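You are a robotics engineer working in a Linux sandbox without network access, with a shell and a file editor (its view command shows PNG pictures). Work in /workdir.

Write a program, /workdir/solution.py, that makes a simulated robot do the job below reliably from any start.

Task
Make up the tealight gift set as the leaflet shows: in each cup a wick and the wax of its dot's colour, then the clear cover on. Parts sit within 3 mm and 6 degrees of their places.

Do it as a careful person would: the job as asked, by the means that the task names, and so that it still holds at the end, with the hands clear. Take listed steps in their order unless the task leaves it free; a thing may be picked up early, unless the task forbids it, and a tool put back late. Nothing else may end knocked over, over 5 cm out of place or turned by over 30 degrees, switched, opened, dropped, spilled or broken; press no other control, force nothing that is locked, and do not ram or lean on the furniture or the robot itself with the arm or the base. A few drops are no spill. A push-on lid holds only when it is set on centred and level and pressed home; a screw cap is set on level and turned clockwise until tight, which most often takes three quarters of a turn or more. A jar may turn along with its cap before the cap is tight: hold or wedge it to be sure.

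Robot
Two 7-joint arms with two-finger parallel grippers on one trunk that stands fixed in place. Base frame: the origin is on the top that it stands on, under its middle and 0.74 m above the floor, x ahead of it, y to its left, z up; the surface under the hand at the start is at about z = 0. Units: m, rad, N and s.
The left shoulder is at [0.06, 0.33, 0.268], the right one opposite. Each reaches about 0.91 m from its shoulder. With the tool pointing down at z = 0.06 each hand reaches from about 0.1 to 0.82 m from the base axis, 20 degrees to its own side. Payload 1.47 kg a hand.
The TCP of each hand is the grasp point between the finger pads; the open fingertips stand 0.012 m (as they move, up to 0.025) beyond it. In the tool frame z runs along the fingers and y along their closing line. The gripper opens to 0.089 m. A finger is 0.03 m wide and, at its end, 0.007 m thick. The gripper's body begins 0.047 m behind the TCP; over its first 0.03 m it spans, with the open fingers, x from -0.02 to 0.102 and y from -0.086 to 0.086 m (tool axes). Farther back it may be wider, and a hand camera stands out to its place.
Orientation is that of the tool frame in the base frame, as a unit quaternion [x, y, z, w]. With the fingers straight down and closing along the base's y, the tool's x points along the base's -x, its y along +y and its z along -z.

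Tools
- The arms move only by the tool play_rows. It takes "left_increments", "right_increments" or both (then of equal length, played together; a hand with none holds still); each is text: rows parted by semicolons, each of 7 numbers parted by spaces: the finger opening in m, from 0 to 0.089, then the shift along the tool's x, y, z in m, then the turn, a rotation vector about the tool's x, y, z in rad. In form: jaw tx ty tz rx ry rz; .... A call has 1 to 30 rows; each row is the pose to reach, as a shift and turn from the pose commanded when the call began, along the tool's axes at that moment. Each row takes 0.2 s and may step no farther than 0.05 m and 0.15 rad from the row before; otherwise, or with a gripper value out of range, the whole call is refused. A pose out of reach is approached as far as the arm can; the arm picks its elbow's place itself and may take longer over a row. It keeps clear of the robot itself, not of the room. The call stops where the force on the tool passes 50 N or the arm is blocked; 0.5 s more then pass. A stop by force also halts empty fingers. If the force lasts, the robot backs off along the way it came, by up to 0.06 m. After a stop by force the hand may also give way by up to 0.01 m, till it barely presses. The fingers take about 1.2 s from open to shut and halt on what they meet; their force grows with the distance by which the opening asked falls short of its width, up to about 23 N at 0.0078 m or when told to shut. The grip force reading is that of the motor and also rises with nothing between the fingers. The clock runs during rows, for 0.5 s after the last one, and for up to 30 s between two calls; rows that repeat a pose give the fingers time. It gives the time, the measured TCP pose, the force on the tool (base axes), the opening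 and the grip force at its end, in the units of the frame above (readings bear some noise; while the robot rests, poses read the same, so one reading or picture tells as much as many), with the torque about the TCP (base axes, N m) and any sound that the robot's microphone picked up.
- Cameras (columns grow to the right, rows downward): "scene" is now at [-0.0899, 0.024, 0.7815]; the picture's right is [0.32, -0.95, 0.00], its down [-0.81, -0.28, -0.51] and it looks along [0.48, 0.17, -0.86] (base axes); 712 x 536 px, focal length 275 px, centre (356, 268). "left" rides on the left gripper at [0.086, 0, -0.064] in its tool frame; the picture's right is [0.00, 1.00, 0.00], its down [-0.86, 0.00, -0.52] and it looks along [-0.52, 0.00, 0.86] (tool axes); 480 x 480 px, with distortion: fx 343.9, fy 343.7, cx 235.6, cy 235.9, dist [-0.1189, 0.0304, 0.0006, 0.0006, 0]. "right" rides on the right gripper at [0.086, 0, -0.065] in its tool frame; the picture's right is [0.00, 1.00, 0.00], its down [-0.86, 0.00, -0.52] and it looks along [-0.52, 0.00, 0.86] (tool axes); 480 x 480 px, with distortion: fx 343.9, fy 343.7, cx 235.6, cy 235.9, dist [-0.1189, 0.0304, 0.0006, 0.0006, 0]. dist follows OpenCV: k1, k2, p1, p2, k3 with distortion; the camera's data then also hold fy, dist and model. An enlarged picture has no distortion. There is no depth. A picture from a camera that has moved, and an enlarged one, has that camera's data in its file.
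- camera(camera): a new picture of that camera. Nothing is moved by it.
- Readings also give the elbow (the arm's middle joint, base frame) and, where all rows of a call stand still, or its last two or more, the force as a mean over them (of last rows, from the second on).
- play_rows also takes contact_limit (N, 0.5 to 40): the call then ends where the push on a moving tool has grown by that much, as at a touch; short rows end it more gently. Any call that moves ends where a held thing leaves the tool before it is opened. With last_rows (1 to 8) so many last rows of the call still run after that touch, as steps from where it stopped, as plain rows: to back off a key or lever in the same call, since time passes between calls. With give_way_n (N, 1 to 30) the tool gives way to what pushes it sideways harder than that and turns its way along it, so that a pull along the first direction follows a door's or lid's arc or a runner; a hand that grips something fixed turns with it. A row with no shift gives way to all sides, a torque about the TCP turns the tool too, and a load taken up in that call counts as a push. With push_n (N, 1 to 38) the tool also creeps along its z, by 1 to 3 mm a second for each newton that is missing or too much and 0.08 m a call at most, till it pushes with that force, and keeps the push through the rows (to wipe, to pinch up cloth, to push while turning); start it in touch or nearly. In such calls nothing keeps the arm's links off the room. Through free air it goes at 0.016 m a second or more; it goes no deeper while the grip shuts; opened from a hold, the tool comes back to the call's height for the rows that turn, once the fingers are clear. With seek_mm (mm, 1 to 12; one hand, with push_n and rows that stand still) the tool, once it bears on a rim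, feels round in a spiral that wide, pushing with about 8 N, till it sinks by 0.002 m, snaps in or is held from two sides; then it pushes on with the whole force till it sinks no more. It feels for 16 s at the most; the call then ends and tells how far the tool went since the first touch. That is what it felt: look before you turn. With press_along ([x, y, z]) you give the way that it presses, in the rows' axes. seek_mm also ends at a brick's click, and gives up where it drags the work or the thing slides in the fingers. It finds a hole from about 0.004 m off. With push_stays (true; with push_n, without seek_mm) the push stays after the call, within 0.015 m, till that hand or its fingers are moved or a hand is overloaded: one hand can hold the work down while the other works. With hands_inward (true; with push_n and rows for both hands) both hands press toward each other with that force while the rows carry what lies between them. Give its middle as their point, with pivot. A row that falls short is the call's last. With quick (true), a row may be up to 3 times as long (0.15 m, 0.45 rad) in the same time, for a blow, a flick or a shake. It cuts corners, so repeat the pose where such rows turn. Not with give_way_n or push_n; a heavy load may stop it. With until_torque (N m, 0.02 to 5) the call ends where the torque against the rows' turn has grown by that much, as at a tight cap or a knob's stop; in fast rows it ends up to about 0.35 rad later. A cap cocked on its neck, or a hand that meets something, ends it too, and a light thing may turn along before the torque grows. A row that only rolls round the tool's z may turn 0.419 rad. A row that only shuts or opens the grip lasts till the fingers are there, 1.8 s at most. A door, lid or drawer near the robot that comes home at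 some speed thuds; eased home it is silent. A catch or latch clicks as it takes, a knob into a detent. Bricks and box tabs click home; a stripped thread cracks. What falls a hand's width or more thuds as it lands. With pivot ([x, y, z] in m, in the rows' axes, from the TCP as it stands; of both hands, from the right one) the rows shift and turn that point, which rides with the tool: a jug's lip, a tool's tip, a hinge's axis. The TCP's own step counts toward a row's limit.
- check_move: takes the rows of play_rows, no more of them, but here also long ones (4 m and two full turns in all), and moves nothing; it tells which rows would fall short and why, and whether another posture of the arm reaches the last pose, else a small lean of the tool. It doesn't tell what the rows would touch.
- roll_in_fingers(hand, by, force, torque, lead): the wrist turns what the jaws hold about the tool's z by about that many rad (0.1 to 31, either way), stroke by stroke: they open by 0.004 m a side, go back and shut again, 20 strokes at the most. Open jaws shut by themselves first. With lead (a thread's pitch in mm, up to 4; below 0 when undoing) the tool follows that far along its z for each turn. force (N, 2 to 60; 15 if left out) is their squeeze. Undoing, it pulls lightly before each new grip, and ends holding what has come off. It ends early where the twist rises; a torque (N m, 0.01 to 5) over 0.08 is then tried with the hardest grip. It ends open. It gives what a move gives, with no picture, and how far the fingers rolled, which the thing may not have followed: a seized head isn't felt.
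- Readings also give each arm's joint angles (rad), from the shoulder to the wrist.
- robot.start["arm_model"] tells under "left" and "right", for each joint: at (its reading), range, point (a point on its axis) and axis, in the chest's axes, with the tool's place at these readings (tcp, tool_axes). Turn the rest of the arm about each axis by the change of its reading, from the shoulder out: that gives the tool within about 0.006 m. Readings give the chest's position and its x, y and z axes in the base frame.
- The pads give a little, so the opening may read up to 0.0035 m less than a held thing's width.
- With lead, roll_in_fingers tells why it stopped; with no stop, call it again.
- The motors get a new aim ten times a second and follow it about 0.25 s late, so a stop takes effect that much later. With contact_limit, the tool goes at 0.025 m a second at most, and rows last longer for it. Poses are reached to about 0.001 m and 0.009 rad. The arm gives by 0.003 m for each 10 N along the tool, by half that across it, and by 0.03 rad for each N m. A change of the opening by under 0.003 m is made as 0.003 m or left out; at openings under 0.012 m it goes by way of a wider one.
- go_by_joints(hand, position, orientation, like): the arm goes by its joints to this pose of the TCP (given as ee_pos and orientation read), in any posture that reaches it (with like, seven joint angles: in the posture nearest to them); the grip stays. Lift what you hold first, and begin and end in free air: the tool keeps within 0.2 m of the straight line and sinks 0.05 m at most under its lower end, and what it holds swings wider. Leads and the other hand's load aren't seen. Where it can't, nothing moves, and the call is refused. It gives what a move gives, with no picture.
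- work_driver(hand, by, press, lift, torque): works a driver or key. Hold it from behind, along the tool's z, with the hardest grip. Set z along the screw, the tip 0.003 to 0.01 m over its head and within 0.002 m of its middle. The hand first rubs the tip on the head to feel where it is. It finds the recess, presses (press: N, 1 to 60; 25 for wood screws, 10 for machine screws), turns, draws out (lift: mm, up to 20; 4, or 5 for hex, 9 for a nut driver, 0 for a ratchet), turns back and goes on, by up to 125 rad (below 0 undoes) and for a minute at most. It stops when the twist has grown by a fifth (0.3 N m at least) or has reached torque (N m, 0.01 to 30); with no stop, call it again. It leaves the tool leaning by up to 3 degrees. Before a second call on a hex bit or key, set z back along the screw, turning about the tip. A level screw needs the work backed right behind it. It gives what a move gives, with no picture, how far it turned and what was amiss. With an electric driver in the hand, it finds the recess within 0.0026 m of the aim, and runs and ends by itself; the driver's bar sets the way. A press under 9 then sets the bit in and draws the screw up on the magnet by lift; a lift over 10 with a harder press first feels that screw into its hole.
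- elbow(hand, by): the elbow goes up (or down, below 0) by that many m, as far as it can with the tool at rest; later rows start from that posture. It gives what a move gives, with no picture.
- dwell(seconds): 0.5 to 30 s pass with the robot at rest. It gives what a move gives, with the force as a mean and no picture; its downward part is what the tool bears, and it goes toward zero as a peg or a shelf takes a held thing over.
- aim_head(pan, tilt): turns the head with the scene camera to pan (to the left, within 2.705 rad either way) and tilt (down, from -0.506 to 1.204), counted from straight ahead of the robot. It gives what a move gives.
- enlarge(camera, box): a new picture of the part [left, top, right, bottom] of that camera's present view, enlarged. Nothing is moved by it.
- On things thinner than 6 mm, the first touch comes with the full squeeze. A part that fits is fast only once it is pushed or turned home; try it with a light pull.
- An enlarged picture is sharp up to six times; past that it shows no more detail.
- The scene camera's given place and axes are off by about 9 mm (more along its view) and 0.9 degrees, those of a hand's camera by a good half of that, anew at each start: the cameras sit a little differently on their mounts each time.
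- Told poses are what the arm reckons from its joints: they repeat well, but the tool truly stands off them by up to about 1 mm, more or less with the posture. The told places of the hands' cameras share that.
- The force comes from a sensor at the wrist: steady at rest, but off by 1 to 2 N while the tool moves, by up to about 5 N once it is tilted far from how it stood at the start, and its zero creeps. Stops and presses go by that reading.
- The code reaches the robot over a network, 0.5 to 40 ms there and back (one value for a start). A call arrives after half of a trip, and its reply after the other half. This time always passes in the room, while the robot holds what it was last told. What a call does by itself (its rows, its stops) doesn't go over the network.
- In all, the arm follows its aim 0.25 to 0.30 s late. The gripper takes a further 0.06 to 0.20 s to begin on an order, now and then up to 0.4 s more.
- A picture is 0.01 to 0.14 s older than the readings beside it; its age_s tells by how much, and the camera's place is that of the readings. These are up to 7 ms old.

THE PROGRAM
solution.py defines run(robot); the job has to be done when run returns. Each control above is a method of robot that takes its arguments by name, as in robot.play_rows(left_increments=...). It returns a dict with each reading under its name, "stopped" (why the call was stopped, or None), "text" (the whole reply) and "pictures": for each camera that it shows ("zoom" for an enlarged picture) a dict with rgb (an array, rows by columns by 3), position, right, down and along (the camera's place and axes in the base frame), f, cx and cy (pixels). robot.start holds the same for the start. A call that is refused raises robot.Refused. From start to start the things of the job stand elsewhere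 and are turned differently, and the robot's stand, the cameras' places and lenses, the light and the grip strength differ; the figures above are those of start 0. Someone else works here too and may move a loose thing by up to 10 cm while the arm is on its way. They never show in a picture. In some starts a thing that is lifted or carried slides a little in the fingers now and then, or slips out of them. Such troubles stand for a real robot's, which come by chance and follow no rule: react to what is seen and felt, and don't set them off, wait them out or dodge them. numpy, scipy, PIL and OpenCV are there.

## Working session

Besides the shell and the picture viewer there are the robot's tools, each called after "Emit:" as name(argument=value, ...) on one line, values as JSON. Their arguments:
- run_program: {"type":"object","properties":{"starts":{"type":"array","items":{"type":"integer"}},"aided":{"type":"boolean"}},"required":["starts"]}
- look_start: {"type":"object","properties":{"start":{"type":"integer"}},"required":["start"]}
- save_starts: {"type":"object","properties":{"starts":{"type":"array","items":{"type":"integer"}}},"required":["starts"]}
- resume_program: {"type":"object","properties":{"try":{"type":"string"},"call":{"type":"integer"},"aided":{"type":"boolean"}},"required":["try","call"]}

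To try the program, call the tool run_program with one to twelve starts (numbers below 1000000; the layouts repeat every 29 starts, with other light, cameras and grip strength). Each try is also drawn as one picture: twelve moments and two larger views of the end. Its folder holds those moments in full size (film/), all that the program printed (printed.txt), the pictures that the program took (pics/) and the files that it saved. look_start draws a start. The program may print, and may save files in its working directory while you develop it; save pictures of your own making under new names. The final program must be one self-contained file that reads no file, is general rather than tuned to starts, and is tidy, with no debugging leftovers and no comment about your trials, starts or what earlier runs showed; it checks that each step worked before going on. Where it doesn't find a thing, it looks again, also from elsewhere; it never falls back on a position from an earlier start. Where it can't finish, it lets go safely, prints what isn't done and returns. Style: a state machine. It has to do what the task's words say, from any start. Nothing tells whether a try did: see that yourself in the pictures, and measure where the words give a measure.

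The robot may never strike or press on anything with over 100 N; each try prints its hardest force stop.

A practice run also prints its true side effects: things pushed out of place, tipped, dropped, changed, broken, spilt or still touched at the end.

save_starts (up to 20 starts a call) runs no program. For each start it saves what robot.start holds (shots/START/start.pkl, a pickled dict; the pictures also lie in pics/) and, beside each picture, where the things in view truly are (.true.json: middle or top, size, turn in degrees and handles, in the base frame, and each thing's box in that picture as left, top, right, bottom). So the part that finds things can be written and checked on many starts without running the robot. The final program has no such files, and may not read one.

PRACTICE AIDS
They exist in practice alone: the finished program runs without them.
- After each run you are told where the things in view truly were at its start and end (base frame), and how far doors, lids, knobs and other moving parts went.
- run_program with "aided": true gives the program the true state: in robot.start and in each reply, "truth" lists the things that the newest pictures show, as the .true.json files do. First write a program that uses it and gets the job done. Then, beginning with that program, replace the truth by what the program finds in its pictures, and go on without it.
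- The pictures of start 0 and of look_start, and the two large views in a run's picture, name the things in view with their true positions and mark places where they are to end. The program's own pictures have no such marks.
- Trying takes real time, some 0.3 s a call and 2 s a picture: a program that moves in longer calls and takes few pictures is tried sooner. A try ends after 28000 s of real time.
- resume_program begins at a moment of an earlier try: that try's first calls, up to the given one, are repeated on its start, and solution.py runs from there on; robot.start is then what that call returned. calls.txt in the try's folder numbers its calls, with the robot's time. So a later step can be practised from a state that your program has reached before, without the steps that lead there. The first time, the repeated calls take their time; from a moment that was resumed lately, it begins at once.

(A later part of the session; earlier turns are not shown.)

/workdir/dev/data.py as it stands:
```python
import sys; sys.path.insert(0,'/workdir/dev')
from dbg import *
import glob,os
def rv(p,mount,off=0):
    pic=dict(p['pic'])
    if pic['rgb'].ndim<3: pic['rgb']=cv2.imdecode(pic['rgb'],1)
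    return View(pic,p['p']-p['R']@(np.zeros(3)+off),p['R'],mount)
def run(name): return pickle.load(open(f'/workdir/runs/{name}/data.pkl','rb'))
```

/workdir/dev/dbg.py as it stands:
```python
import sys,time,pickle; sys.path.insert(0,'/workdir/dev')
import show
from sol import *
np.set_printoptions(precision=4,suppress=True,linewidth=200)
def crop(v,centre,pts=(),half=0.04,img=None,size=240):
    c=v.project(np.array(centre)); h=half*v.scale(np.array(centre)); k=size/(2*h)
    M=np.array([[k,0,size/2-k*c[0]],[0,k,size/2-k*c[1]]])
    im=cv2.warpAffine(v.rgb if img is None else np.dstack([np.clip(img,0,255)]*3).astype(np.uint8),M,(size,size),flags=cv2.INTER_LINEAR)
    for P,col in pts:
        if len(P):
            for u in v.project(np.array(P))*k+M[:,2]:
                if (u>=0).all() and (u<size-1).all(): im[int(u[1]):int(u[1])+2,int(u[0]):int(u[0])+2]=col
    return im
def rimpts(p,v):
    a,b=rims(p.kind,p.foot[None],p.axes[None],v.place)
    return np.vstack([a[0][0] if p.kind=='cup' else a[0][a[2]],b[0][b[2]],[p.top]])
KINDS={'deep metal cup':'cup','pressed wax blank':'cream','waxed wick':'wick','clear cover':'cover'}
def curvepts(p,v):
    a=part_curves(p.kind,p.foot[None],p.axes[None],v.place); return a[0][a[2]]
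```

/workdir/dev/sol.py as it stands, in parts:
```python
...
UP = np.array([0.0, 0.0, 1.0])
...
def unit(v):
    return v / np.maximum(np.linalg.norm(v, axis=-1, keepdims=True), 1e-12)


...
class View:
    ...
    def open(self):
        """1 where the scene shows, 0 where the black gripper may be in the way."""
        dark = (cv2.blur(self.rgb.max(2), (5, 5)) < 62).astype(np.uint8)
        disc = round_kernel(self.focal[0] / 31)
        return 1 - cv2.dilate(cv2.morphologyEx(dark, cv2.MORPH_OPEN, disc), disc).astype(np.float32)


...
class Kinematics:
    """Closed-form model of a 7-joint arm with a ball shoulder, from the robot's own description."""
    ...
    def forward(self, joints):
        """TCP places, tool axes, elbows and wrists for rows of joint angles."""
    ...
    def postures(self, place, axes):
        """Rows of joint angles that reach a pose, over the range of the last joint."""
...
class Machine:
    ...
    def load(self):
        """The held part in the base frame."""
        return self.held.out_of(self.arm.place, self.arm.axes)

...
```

```bash
cd /workdir && cut -c1-330 runs/012_start116/log.txt
```

```text
[make_room] None call 0 clock 0 real 0 cpu 1
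[survey] None call 4 clock 6 real 6 cpu 1
   travel to [0.38   0.2494 0.1945] left [-0.0007 -0.0001 -0.0004  0.004   0.0081 -0.0049] q [ 1.1  -0.89 -1.03  2.62 -0.37  0.99 -1.14] plan [ 0.02 -0.45 -0.04  2.62  0.51  1.04 -1.86]
   travel to [0.38   0.4494 0.1945] left [ 0.      0.0004 -0.0005  0.0028 -0.0036  0.0006] q [ 0.99 -1.18 -1.26  2.33 -0.64  1.42 -1.4 ] plan [-0.35 -0.21 -0.24  2.37  0.34  1.25 -2.3 ]
   travel to [0.27   0.5494 0.1945] left [ 0.0001 -0.0001 -0.0001  0.0007  0.0005  0.0031] q [ 0.65 -1.32 -1.22  2.3  -0.7   1.7  -1.64] plan [-0.68 -0.23 -0.29  2.36  0.19  1.38 -2.6 ]
   travel to [0.38   0.6494 0.1945] left [-0.0004 -0.0001 -0.0011  0.0003 -0.0005 -0.0014] q [ 1.12 -1.16 -1.48  1.77 -0.71  1.68 -1.78] plan [-0.8   0.26 -0.14  1.81  0.3   1.46 -2.6 ]
   travel to [0.27   0.7494 0.1945] left [ 0.0001  0.      0.0008 -0.0017  0.0009  0.0011] q [ 0.97 -1.02 -1.64  1.6  -0.65  1.76 -2.16] plan [-1.78  0.46  0.73  1.64 -0.08  1.55 -2.6 ]
[calibrate] None call 36 clock 55 real 57 cpu 1
   travel to [0.2862 0.2987 0.112 ] left [-0.0002 -0.0017 -0.0009  0.0043 -0.0022 -0.004 ] q [ 0.78 -0.88 -1.13  2.85 -0.37  1.06 -1.77] plan [-0.14 -0.45 -0.09  2.84  0.42  1.08 -2.43]
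   calibrated [ 0.2659  0.2688 -2.9841] [ 0.0049  0.0037 -0.0106  0.0105 -0.0021  0.0051] 0.813 [pink, cream, purple, teal] [([0.266, 0.274, 0.012], -171.0)]
[take_stock] None call 54 clock 83 real 87 cpu 7
[seek_wicks] None call 54 clock 83 real 103 cpu 24
   close look <wick [443.3 575.1  28. ] up[0. 0. 1.] t0 s0.68 err[0.3 0.1 0. ] t0> [<wick [442.8 575.5  28. ] up[0. 0. 1.] t0 s0.69 err[-0.2  0.5  0. ] t0>, <wick [356.5 590.2  28. ] up[0. 0. 1.] t0 s0.86 err[-0.5 -0.8  0. ] t0>, <wick [442.7 575.1  28. ] up[0. 0. 1.] t0 s0.69 err[-0.3  0.1  0. ] t0>, <wick [442.4 573.8  28. ] u
      <cover [405.5  74.5  32. ] up[0. 0. 1.] t0 s0.83 err[-1.5  0.5  0. ] t0>
      <pink [383.8 -85.7  21. ] up[0. 0. 1.] t0 s1.00 err[-0.2  0.3  0. ] t0>
      <purple [319.7 -74.6  21. ] up[0. 0. 1.] t0 s0.98 err[-0.3  0.4  0. ] t0>
      <teal [278.7  83.2  21. ] up[0. 0. 1.] t0 s0.96 err[-0.3  0.2  0. ] t0>
      <cream [237.4 -66.5  21. ] up[0. 0. 1.] t0 s0.93 err[-0.6  0.5  0. ] t0>
      <cup [376.3 464.9  18.5] up[0. 0. 1.] t0 s1.07 err[ 0.3 -0.1 -0.5] t0>
      <cup [283.8 507.9  18.5] up[0. 0. 1.] t0 s1.06 err[-0.2 -0.1 -0.5] t0>
      <cup [397.6 389.6  18.5] up[0. 0. 1.] t0 s1.03 err[-0.4 -0.4 -0.5] t0>
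      <cup [264.6 420.   18.5] up[0. 0. 1.] t0 s1.00 err[-0.4 -0.  -0.5] t0>
      <wick [357.1 590.5  28. ] up[0. 0. 1.] t0 s0.79 err[ 0.1 -0.5  0. ] t0>
      <wick [263.4 581.2  28. ] up[0. 0. 1.] t0 s0.79 err[ 0.4 -0.8  0. ] t0>
      <wick [291.3 612.8  28. ] up[0. 0. 1.] t0 s0.74 err[ 0.3 -0.2  0. ] t0>
      <wick [442.8 575.5  28. ] up[0. 0. 1.] t0 s0.69 err[-0.2  0.5  0. ] t0>
[locate] ('cup', 3) call 63 clock 121 real 134 cpu 32
   located <cup [375.8 465.1  18.5] up[0. 0. 1.] t0 s1.06 err[-0.2  0.1 -0.5] t0> 
[grasp] ('cup', 3) call 70 clock 137 real 147 cpu 33
   pick [0.3758 0.4651 0.045 ] [ 0.  0. -1.] 0.048 <cup [ 0.   0.  26.5] up[ 0.  0. -1.] t180 s1.06> 
   shift [ 0.0003 -0.0001  0.    ] 0.703 
[carry] ('cup', 3) call 81 clock 154 real 165 cpu 35
   travel to [0.1904 0.2564 0.1166] left [ 0.0127 -0.0425 -0.0036  0.1655  0.0297  0.0994] q [-0.65 -0.73  0.74  2.83 -2.46 -0.83 -1.94] plan [-0.97 -1.01  0.92  2.91 -2.32 -1.16 -2.34]
  !! SETBACK the move was cut short w 0.0403
[recover] ('cup', 3) call 84 clock 170 real 194 cpu 35
[survey] ('cup', 3) call 84 clock 170 real 194 cpu 35
   travel to [0.38   0.5494 0.1945] left [ 0.0004  0.0002  0.0003 -0.0017  0.0036  0.0011] q [-0.47  0.01 -0.31  2.13  0.32  1.34 -2.48] plan [-1.76  0.02  0.98  2.13  0.31  1.34 -2.47]
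   travel to [0.27   0.6494 0.1945] left [ 0.0003 -0.0006 -0.0003 -0.0028 -0.0036 -0.0006] q [-0.46  0.09 -0.67  2.04  0.24  1.46 -2.79] plan [ 1.04 -1.85 -0.98  1.91 -1.1   2.27 -1.52]
   holder [ 0.2657  0.2688 -2.9826  0.0001] [0.619, 0.616] [([0.266, 0.274, 0.012], -171.0)]
[take_stock] ('cup', 3) call 115 clock 210 real 270 cpu 37
      <wick [357.1 590.5  28. ] up[0. 0. 1.] t0 s0.79 err[ 0.1 -0.5  0. ] t0>
      <wick [263.4 581.2  28. ] up[0. 0. 1.] t0 s0.79 err[ 0.4 -0.8  0. ] t0>
      <wick [291.3 612.8  28. ] up[0. 0. 1.] t0 s0.74 err[ 0.3 -0.2  0. ] t0>
      <wick [442.8 575.5  28. ] up[0. 0. 1.] t0 s0.69 err[-0.2  0.5  0. ] t0>
      <cover [405.5  74.8  32. ] up[0. 0. 1.] t0 s0.81 err[-1.5  0.8  0. ] t0>
      <pink [383.2 -85.7  22.9] up[ 0.09 -0.05  0.99] t6 s0.98 err[-0.8  0.3  1.9] t0>
      <purple [319.3 -74.6  21. ] up[0. 0. 1.] t0 s0.96 err[-0.7  0.4  0. ] t0>
      <teal [278.4  83.1  21. ] up[0. 0. 1.] t0 s0.89 err[-0.6  0.1  0. ] t0>
      <cream [237.8 -66.4  21. ] up[0. 0. 1.] t0 s0.88 err[-0.2  0.6  0. ] t0>
      <cup [283.5 507.3  18.5] up[0. 0. 1.] t0 s1.04 err[-0.5 -0.7 -0.5] t0>
      <cup [397.4 389.3  18.5] up[0. 0. 1.] t0 s1.00 err[-0.6 -0.7 -0.5] t0>
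      <cup [264.9 419.5  18.5] up[0. 0. 1.] t0 s0.96 err[-0.1 -0.5 -0.5] t0>
[carry] ('cup', 3) call 115 clock 210 real 290 cpu 57
   travel to [0.1899 0.2565 0.1166] left [ 0.0011 -0.0003  0.0002  0.      0.0028 -0.006 ] q [ 1.07 -1.57 -0.69  3.16 -0.69  1.56  1.6 ] plan [-1.21 -1.36  0.99  2.96 -2.17 -1.46  2.6 ]
   holder [ 0.266   0.2686 -2.9843 -0.0004] 0.918 [([0.266, 0.274, 0.012], -171.0)]
   held <cup [ 0.3  0.  27.1] up[ 0.  0. -1.] t180 s1.06> <cup [-0.7  0.1 19.6] up[ 0.08 -0.   -1.  ] t176 s0.99> world <cup [189.9 255.8  89.9] up[0. 0. 1.] t0 s1.06 err[ 0.9  0.8 -7.1] t4><cup [189.1 255.3  97.4] up[0.06 0.04 1.  ] t4 s0.99 err[0.1 0.3 0.4] t4>
[insert] ('cup', 3) call 121 clock 244 real 327 cpu 58
   inserted [ 0.0029 -0.0018  0.0466] [0. 0. 0.] 
   #126 play_rows stop: None [] p [0.1945, 0.2532, 0.0886] F [0.1, -0.1, 0.0] w 0.04 clock: 260.4
left_ee_pos: [0.1945, 0.2532, 0.0886]
left_orientation: [0.966, 0.257, 0.03, -0.017]
left_wrist_force: [0.1, -0.1, 0.0]
left_mean force: [0.31, -0.07, -0.03]
left_torque: [0.01, 0.03, 0.02]
left_grip_width: 0.04
left_grip_force: 16.5
left_joint angles: [1.482, -2.004, -1.126, 3.156, -1.
   sought [ 0.0048 -0.0031  0.0439] 
  !! SETBACK the part doesn't go in w 0.04
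[recover] ('cup', 3) call 126 clock 260 real 347 cpu 58
```

```bash
cd /workdir && cat > dev/tq.py <<'EOF'
from data import *
np.set_printoptions(precision=2)
D=run('012_start116'); m=Kinematics(D['start'],'left')
print(m.shoulder,m.upper,m.fore,m.hand,m.limits.T,m.signs)
cr=np.array([p['creep'] for d in D['data'] for p in d['pics']]); print('creep max',np.abs(cr).max(0)*1000)
for d in D['data']:
    for q0,qp,q,P,A,r in d.get('moves',[]):
        _,_,e,w=m.forward(q); Q=m.postures(P,A); Q=Q[Q[:,5]>0]
        def swivel(q):
            _,_,e,w=m.forward(q); ax=unit(w-m.shoulder); e=e-m.shoulder; up=unit(UP-ax*ax[:,2:]); left=np.cross(up,ax)
            return np.arctan2((e*left).sum(1),(e*up).sum(1))
        print(d['state'][:6],P,'q',q,'sw',swivel(q),'elbow',e[0])
EOF
python3 dev/tq.py; cat runs/012_start116/calls.txt | sed -n '82,84p;116,126p' | cut -c1-200
```

```text
[0.06 0.33 0.27] [ 0.05 -0.    0.29] [-0.08  0.    0.34] [-0.08 -0.    0.25] [[-3.05 -2.02 -3.05 -0.05 -3.05 -1.66 -3.05]
 [ 3.05  2.06  3.05  3.16  3.05  3.11  3.05]] [-1.  1. -1.  1. -1.  1. -1.]
creep max [0.43 0.34 0.47 3.39 2.82 2.45]
survey [ 0.38 -0.15  0.19] q [ 1.51  0.23 -0.62  2.03  0.67  0.67 -1.13] sw [-0.14] elbow [0.1  0.22 0.54]
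survey [ 0.27 -0.05  0.19] q [ 1.51 -0.34 -0.52  2.6   0.18  0.46 -0.73] sw [0.18] elbow [0.08 0.39 0.56]
survey [0.38 0.05 0.19] q [ 1.45 -0.4  -0.85  2.53  0.11  0.62 -1.05] sw [0.33] elbow [0.09 0.42 0.55]
survey [0.27 0.15 0.19] q [ 1.01 -1.05 -0.61  2.94 -0.2   0.89 -0.86] sw [0.7] elbow [-0.04  0.54  0.45]
survey [0.38 0.25 0.19] q [ 1.1  -0.89 -1.03  2.62 -0.37  0.99 -1.14] sw [0.86] elbow [0.   0.54 0.47]
survey [0.27 0.35 0.19] q [ 0.64 -1.42 -0.97  2.79 -0.53  1.47 -1.23] sw [1.39] elbow [-0.14  0.53  0.34]
survey [0.38 0.45 0.19] q [ 0.99 -1.18 -1.26  2.33 -0.64  1.42 -1.4 ] sw [1.27] elbow [-0.04  0.58  0.39]
survey [0.27 0.55 0.19] q [ 0.65 -1.32 -1.22  2.3  -0.7   1.71 -1.64] sw [1.44] elbow [-0.13  0.54  0.36]
survey [0.38 0.65 0.19] q [ 1.12 -1.16 -1.48  1.77 -0.71  1.68 -1.78] sw [1.29] elbow [-0.01  0.59  0.39]
survey [0.27 0.75 0.19] q [ 0.97 -1.02 -1.64  1.59 -0.65  1.76 -2.16] sw [1.1] elbow [-0.04  0.57  0.42]
calibr [0.29 0.3  0.11] q [ 0.78 -0.88 -1.13  2.85 -0.37  1.06 -1.77] sw [0.82] elbow [-0.06  0.51  0.47]
calibr [0.27 0.25 0.12] q [ 0.71 -0.82 -0.43  2.99 -0.38  0.96 -0.9 ] sw [0.37] elbow [-0.06  0.47  0.5 ]
calibr [0.27 0.26 0.12] q [ 0.46 -0.93 -0.25  3.09 -0.22  0.88 -0.21] sw [0.25] elbow [-0.12  0.43  0.48]
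calibr [0.28 0.27 0.12] q [ 0.15 -0.77  0.12  3.    0.1   0.91  1.13] sw [-0.1] elbow [-0.11  0.35  0.51]
calibr [0.27 0.23 0.11] q [ 0.1  -0.6   0.77  2.86 -0.03  1.    2.1 ] sw [-0.44] elbow [-0.08  0.31  0.53]
seek_w [0.44 0.56 0.14] q [-0.46 -0.1  -0.07  2.52 -0.36  0.48  0.83] sw [0.01] elbow [0.08 0.34 0.56]
seek_w [0.44 0.56 0.13] q [-0.07  0.05 -0.47  2.27  0.04  0.82 -2.14] sw [-0.03] elbow [0.12 0.36 0.56]
locate [0.38 0.45 0.13] q [-0.03 -0.3  -0.34  2.65 -0.15  0.78 -1.81] sw [0.1] elbow [0.02 0.35 0.56]
locate [0.36 0.46 0.13] q [-0.74 -0.34  0.33  2.69  0.15  0.78  2.6 ] sw [-0.12] elbow [0.03 0.28 0.56]
grasp [0.38 0.47 0.09] q [-0.53 -0.18  0.13  2.67  0.04  0.67  1.14] sw [-0.02] elbow [0.06 0.32 0.57]
carry [0.19 0.26 0.12] q [-0.65 -0.73  0.74  2.83 -2.46 -0.83 -1.94] sw [-0.53] elbow [-0.05  0.2   0.51]
survey [ 0.27 -0.15  0.19] q [-0.02 -0.01  1.14  2.3   0.44  0.48 -0.81] sw [-0.01] elbow [0.08 0.28 0.56]
survey [ 0.38 -0.05  0.19] q [-0.14 -0.07  0.91  2.3   0.63  0.66 -1.25] sw [-0.06] elbow [0.08 0.29 0.56]
survey [0.27 0.05 0.19] q [ 0.12 -0.72  0.62  2.74  0.97  0.96 -1.47] sw [-0.48] elbow [-0.1   0.32  0.52]
survey [0.38 0.15 0.19] q [-0.1  -0.42  0.37  2.58  0.72  0.98 -1.74] sw [-0.17] elbow [-0.01  0.3   0.56]
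survey [0.27 0.25 0.19] q [-0.21 -0.97  0.11  2.91  0.56  1.31 -1.89] sw [-0.14] elbow [-0.15  0.28  0.48]
survey [0.38 0.35 0.19] q [-0.28 -0.37 -0.06  2.53  0.44  1.17 -2.11] sw [0.03] elbow [0.   0.32 0.56]
survey [0.27 0.45 0.19] q [-0.5  -0.53 -0.28  2.62  0.2   1.35 -2.37] sw [0.18] elbow [-0.04  0.29  0.55]
survey [0.38 0.55 0.19] q [-0.47  0.01 -0.31  2.13  0.32  1.34 -2.48] sw [-0.] elbow [0.1  0.37 0.56]
survey [0.27 0.65 0.19] q [-0.46  0.09 -0.67  2.04  0.24  1.46 -2.79] sw [-0.06] elbow [0.11 0.39 0.56]
survey [0.38 0.75 0.19] q [-0.67  0.6  -0.5   1.36  0.45  1.67 -2.78] sw [-0.29] elbow [0.2  0.48 0.48]
carry [0.19 0.26 0.12] q [ 1.07 -1.57 -0.69  3.16 -0.69  1.55  1.6 ] sw [1.14] elbow [-0.05  0.6   0.31]
82 159.5 s play_rows
83 164.6 s play_rows
84 169.7 s play_rows
116 234.1 s play_rows
117 238.3 s play_rows
118 242.4 s play_rows
119 243.5 s dwell
120 243.5 s camera
121 243.6 s enlarge
122 245.1 s play_rows
123 246.0 s play_rows
124 246.8 s play_rows
125 247.9 s play_rows
126 260.4 s play_rows
```

```bash
cd /workdir && cat dev/tplan.py | cut -c1-220; ls shots/0 shots/0/pics; python3 - <<'EOF'
import json,glob,numpy as np
for s in range(29):
    T={}
    for f in glob.glob(f'shots/{s}/pics/*.true.json'):
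        j=json.load(open(f)); j=j if isinstance(j,list) else j.get('things',j)
        for t in j:
            if 'centre' in t: T[t['name'],tuple(t['centre'])]=t
    h=[t for t in T.values() if 'holder' in t['name']][0]
    c=np.array(h['centre'][:2]); y=np.radians(h['yaw']); d=np.array([np.cos(y),np.sin(y)])
    r=lambda p:np.linalg.norm(p-[0.06,0.33])
    parts=sorted((round(r(np.array(t['centre'][:2])),2),t['name'][-4:]) for t in T.values() if t['name'] in('deep metal cup','waxed wick'))
    print(s,'holder r %.2f pocket %.2f'%(r(c),min(r(c+d*0.0765),r(c-d*0.0765))),'radial %.2f'%abs(d@(c-[0.06,0.33])/r(c)),parts[:1],len(T),end=' | ' if s%2==0 else '\n')
EOF
```

```text
import sys; sys.path.insert(0,'dev')
from dbg import *
import os
np.set_printoptions(precision=2)
C=pickle.load(open('dev/cal.pkl','rb'))
def scene_of(s):
    f=f'dev/scene{s}.pkl'; D=show.load(s); mount,h=C[s]
    V=[View(d['pic'],mount) for d in D['data'] if d['tag']=='survey']; VA=[View(d['pic'],mount) for d in D['data'] if d['tag'] in('part','survey')]
    if not os.path.exists(f):
        P=[]
        for t in D['things']:
            k=KINDS.get(t['name'])
            if not k: continue
            c=np.array(t['centre'])
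            if k=='cover': P.append((k,c-UP*0.023,rot('z',np.radians(t['yaw']))))
            elif not t['tilt']: P.append((k,c-UP*SIZES[k][1]/2,np.eye(3)))
            else:
                W=[View(d['pic'],mount) for d in D['data'] if d['tag']=='part' and d['extra']['centre']==t['centre']] or V
                if k=='wick': p=max((fit_wick(W,g) for g in wick_guesses(W,c[:2]+np.array([[-.035,-.035],[.035,.035]]),3,lambda p:p[...,0]<0)),key=lambda p:p.score-5*np.linalg.norm(p.middle-c))
                else: p=max((fit_round(W,kk,c[:2]) for kk in ([k] if k=='cup' else WAXES)),key=lambda p:p.score)
                p=settled(p); P.append((k,p.foot,p.axes))
        pickle.dump(P,open(f,'wb'))
    sc=Scene(np.r_[h,0]); sc.loose=[Part(*p) for p in pickle.load(open(f,'rb'))]
    for t in D['things']:
        pose=np.r_[t['centre'][:2],np.radians(t['yaw'])]
        if 'board' in t['name']: sc.boards.append((pose,t['size'][0]/2,t['size'][1]/2))
    T={n:[np.r_[t['centre'][:2],np.radians(t['yaw'])] for t in D['things'] if n in t['name']][0] for n in('leaflet','basket')}
    ya=T['basket'].copy()
    sc.obstacles=[heap(T['leaflet']+[0.004,0,0],*np.add(LEAFLET,0.007),0,LEAFLET_TOP/LEAFLET[1],LEAFLET_TOP+0.01),heap(T['basket'],*np.add(BASKET,0.001),BASKET_RIM+0.002,1.3,BASKET_LOAD)]
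    return D,sc
def gdesc(g): return f'lean{np.degrees(np.arctan2(g.up[0],-g.up[2])):.0f}'
if __name__=='__main__':
  for s in [int(a) for a in sys.argv[1:]] or C:
    D,sc=scene_of(s); pl=Planner(Kinematics(D['start'],'left'),sc); print('---',s,sc.holder,sc.free_spots()[:3].tolist())
    order=np.argsort(columns(placed(sc.holder,POCKETS)))
    for k,layer in (('cup','cup'),('wick','wick'),('cream','wax'),('cover','cover')):
        for i,p in zip(order,sorted([p for p in sc.loose if p.kind==k],key=lambda p:p.tilt)):
            t=time.time(); seat=Part(k,np.array([0 if k=='cover' else POCKET_X[i],0,SEAT_LEVEL[layer]])); sw=seat.out_of(*frame_of(sc.holder))
            pose=pl.picking(p,sw); line=f'{k} {(p.middle*1000).round()} t{np.degrees(p.tilt):.0f} '
            if pose.joints is not None:
                g=squeezed(p.into(pose.place,pose.axes)); sc.loose.remove(p)
                line+=f'pick tool{np.degrees(np.arccos(-pose.axes[2,2])):.0f} c{pose.cost:.1f} {gdesc(g)} top{(g.top*1000).round()} '
                q=pl.seating(sw,g)
                if q.joints is None:
                    q=pl.setting_down(sc.free_spots(),g)
                    line+='NO RELAY' if q.joints is None else f'relay tool{np.degrees(np.arccos(-q.axes[2,2])):.0f} c{q.cost:.1f} tilt{np.degrees(g.out_of(q.place,q.axes).tilt):.0f}'
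                else: line+=f'seat c{q.cost:.1f}'
            else: line+='NO PICK'; q=pose
            sc.seated[(layer,i)]=seat
            if p.tilt>0.1 or 'seat' not in line or q.cost>2.5 or pose.cost>1.5: print(line,round(time.time()-t,1),flush=True)
shots/0:
pics
start.pkl

shots/0/pics:
000_left.json
000_left.png
000_left.true.json
000_right.json
000_right.png
000_right.true.json
000_scene.json
000_scene.png
000_scene.true.json
0 holder r 0.21 pocket 0.15 radial 0.91 [(np.float64(0.22), ' cup')] 16 | 1 holder r 0.28 pocket 0.23 radial 0.74 [(np.float64(0.19), ' cup')] 16
2 holder r 0.24 pocket 0.18 radial 0.79 [(np.float64(0.18), ' cup')] 15 | 3 holder r 0.34 pocket 0.32 radial 0.36 [(np.float64(0.17), ' cup')] 15
4 holder r 0.26 pocket 0.23 radial 0.52 [(np.float64(0.23), ' cup')] 15 | 5 holder r 0.31 pocket 0.23 radial 0.99 [(np.float64(0.19), ' cup')] 16
6 holder r 0.29 pocket 0.24 radial 0.67 [(np.float64(0.16), ' cup')] 15 | 7 holder r 0.21 pocket 0.14 radial 0.99 [(np.float64(0.29), ' cup')] 16
8 holder r 0.33 pocket 0.32 radial 0.27 [(np.float64(0.24), ' cup')] 16 | 9 holder r 0.32 pocket 0.28 radial 0.64 [(np.float64(0.21), ' cup')] 15
10 holder r 0.19 pocket 0.13 radial 0.84 [(np.float64(0.12), ' cup')] 16 | 11 holder r 0.21 pocket 0.18 radial 0.54 [(np.float64(0.16), ' cup')] 16
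12 holder r 0.32 pocket 0.25 radial 0.93 [(np.float64(0.19), ' cup')] 15 | 13 holder r 0.21 pocket 0.18 radial 0.48 [(np.float64(0.11), ' cup')] 16
14 holder r 0.26 pocket 0.19 radial 0.97 [(np.float64(0.16), ' cup')] 16 | 15 holder r 0.28 pocket 0.21 radial 0.99 [(np.float64(0.29), ' cup')] 16
16 holder r 0.30 pocket 0.26 radial 0.63 [(np.float64(0.17), ' cup')] 16 | 17 holder r 0.25 pocket 0.17 radial 0.99 [(np.float64(0.23), ' cup')] 16
18 holder r 0.29 pocket 0.21 radial 0.97 [(np.float64(0.17), ' cup')] 16 | 19 holder r 0.25 pocket 0.17 radial 1.00 [(np.float64(0.21), ' cup')] 16
20 holder r 0.28 pocket 0.24 radial 0.69 [(np.float64(0.22), ' cup')] 16 | 21 holder r 0.20 pocket 0.13 radial 0.96 [(np.float64(0.28), ' cup')] 15
22 holder r 0.24 pocket 0.20 radial 0.63 [(np.float64(0.13), ' cup')] 16 | 23 holder r 0.28 pocket 0.23 radial 0.72 [(np.float64(0.23), ' cup')] 15
24 holder r 0.26 pocket 0.19 radial 0.99 [(np.float64(0.23), ' cup')] 16 | 25 holder r 0.30 pocket 0.25 radial 0.71 [(np.float64(0.16), ' cup')] 14
26 holder r 0.29 pocket 0.25 radial 0.57 [(np.float64(0.2), ' cup')] 15 | 27 holder r 0.22 pocket 0.15 radial 1.00 [(np.float64(0.19), ' cup')] 16
28 holder r 0.34 pocket 0.29 radial 0.63 [(np.float64(0.16), ' cup')] 16 | 
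```

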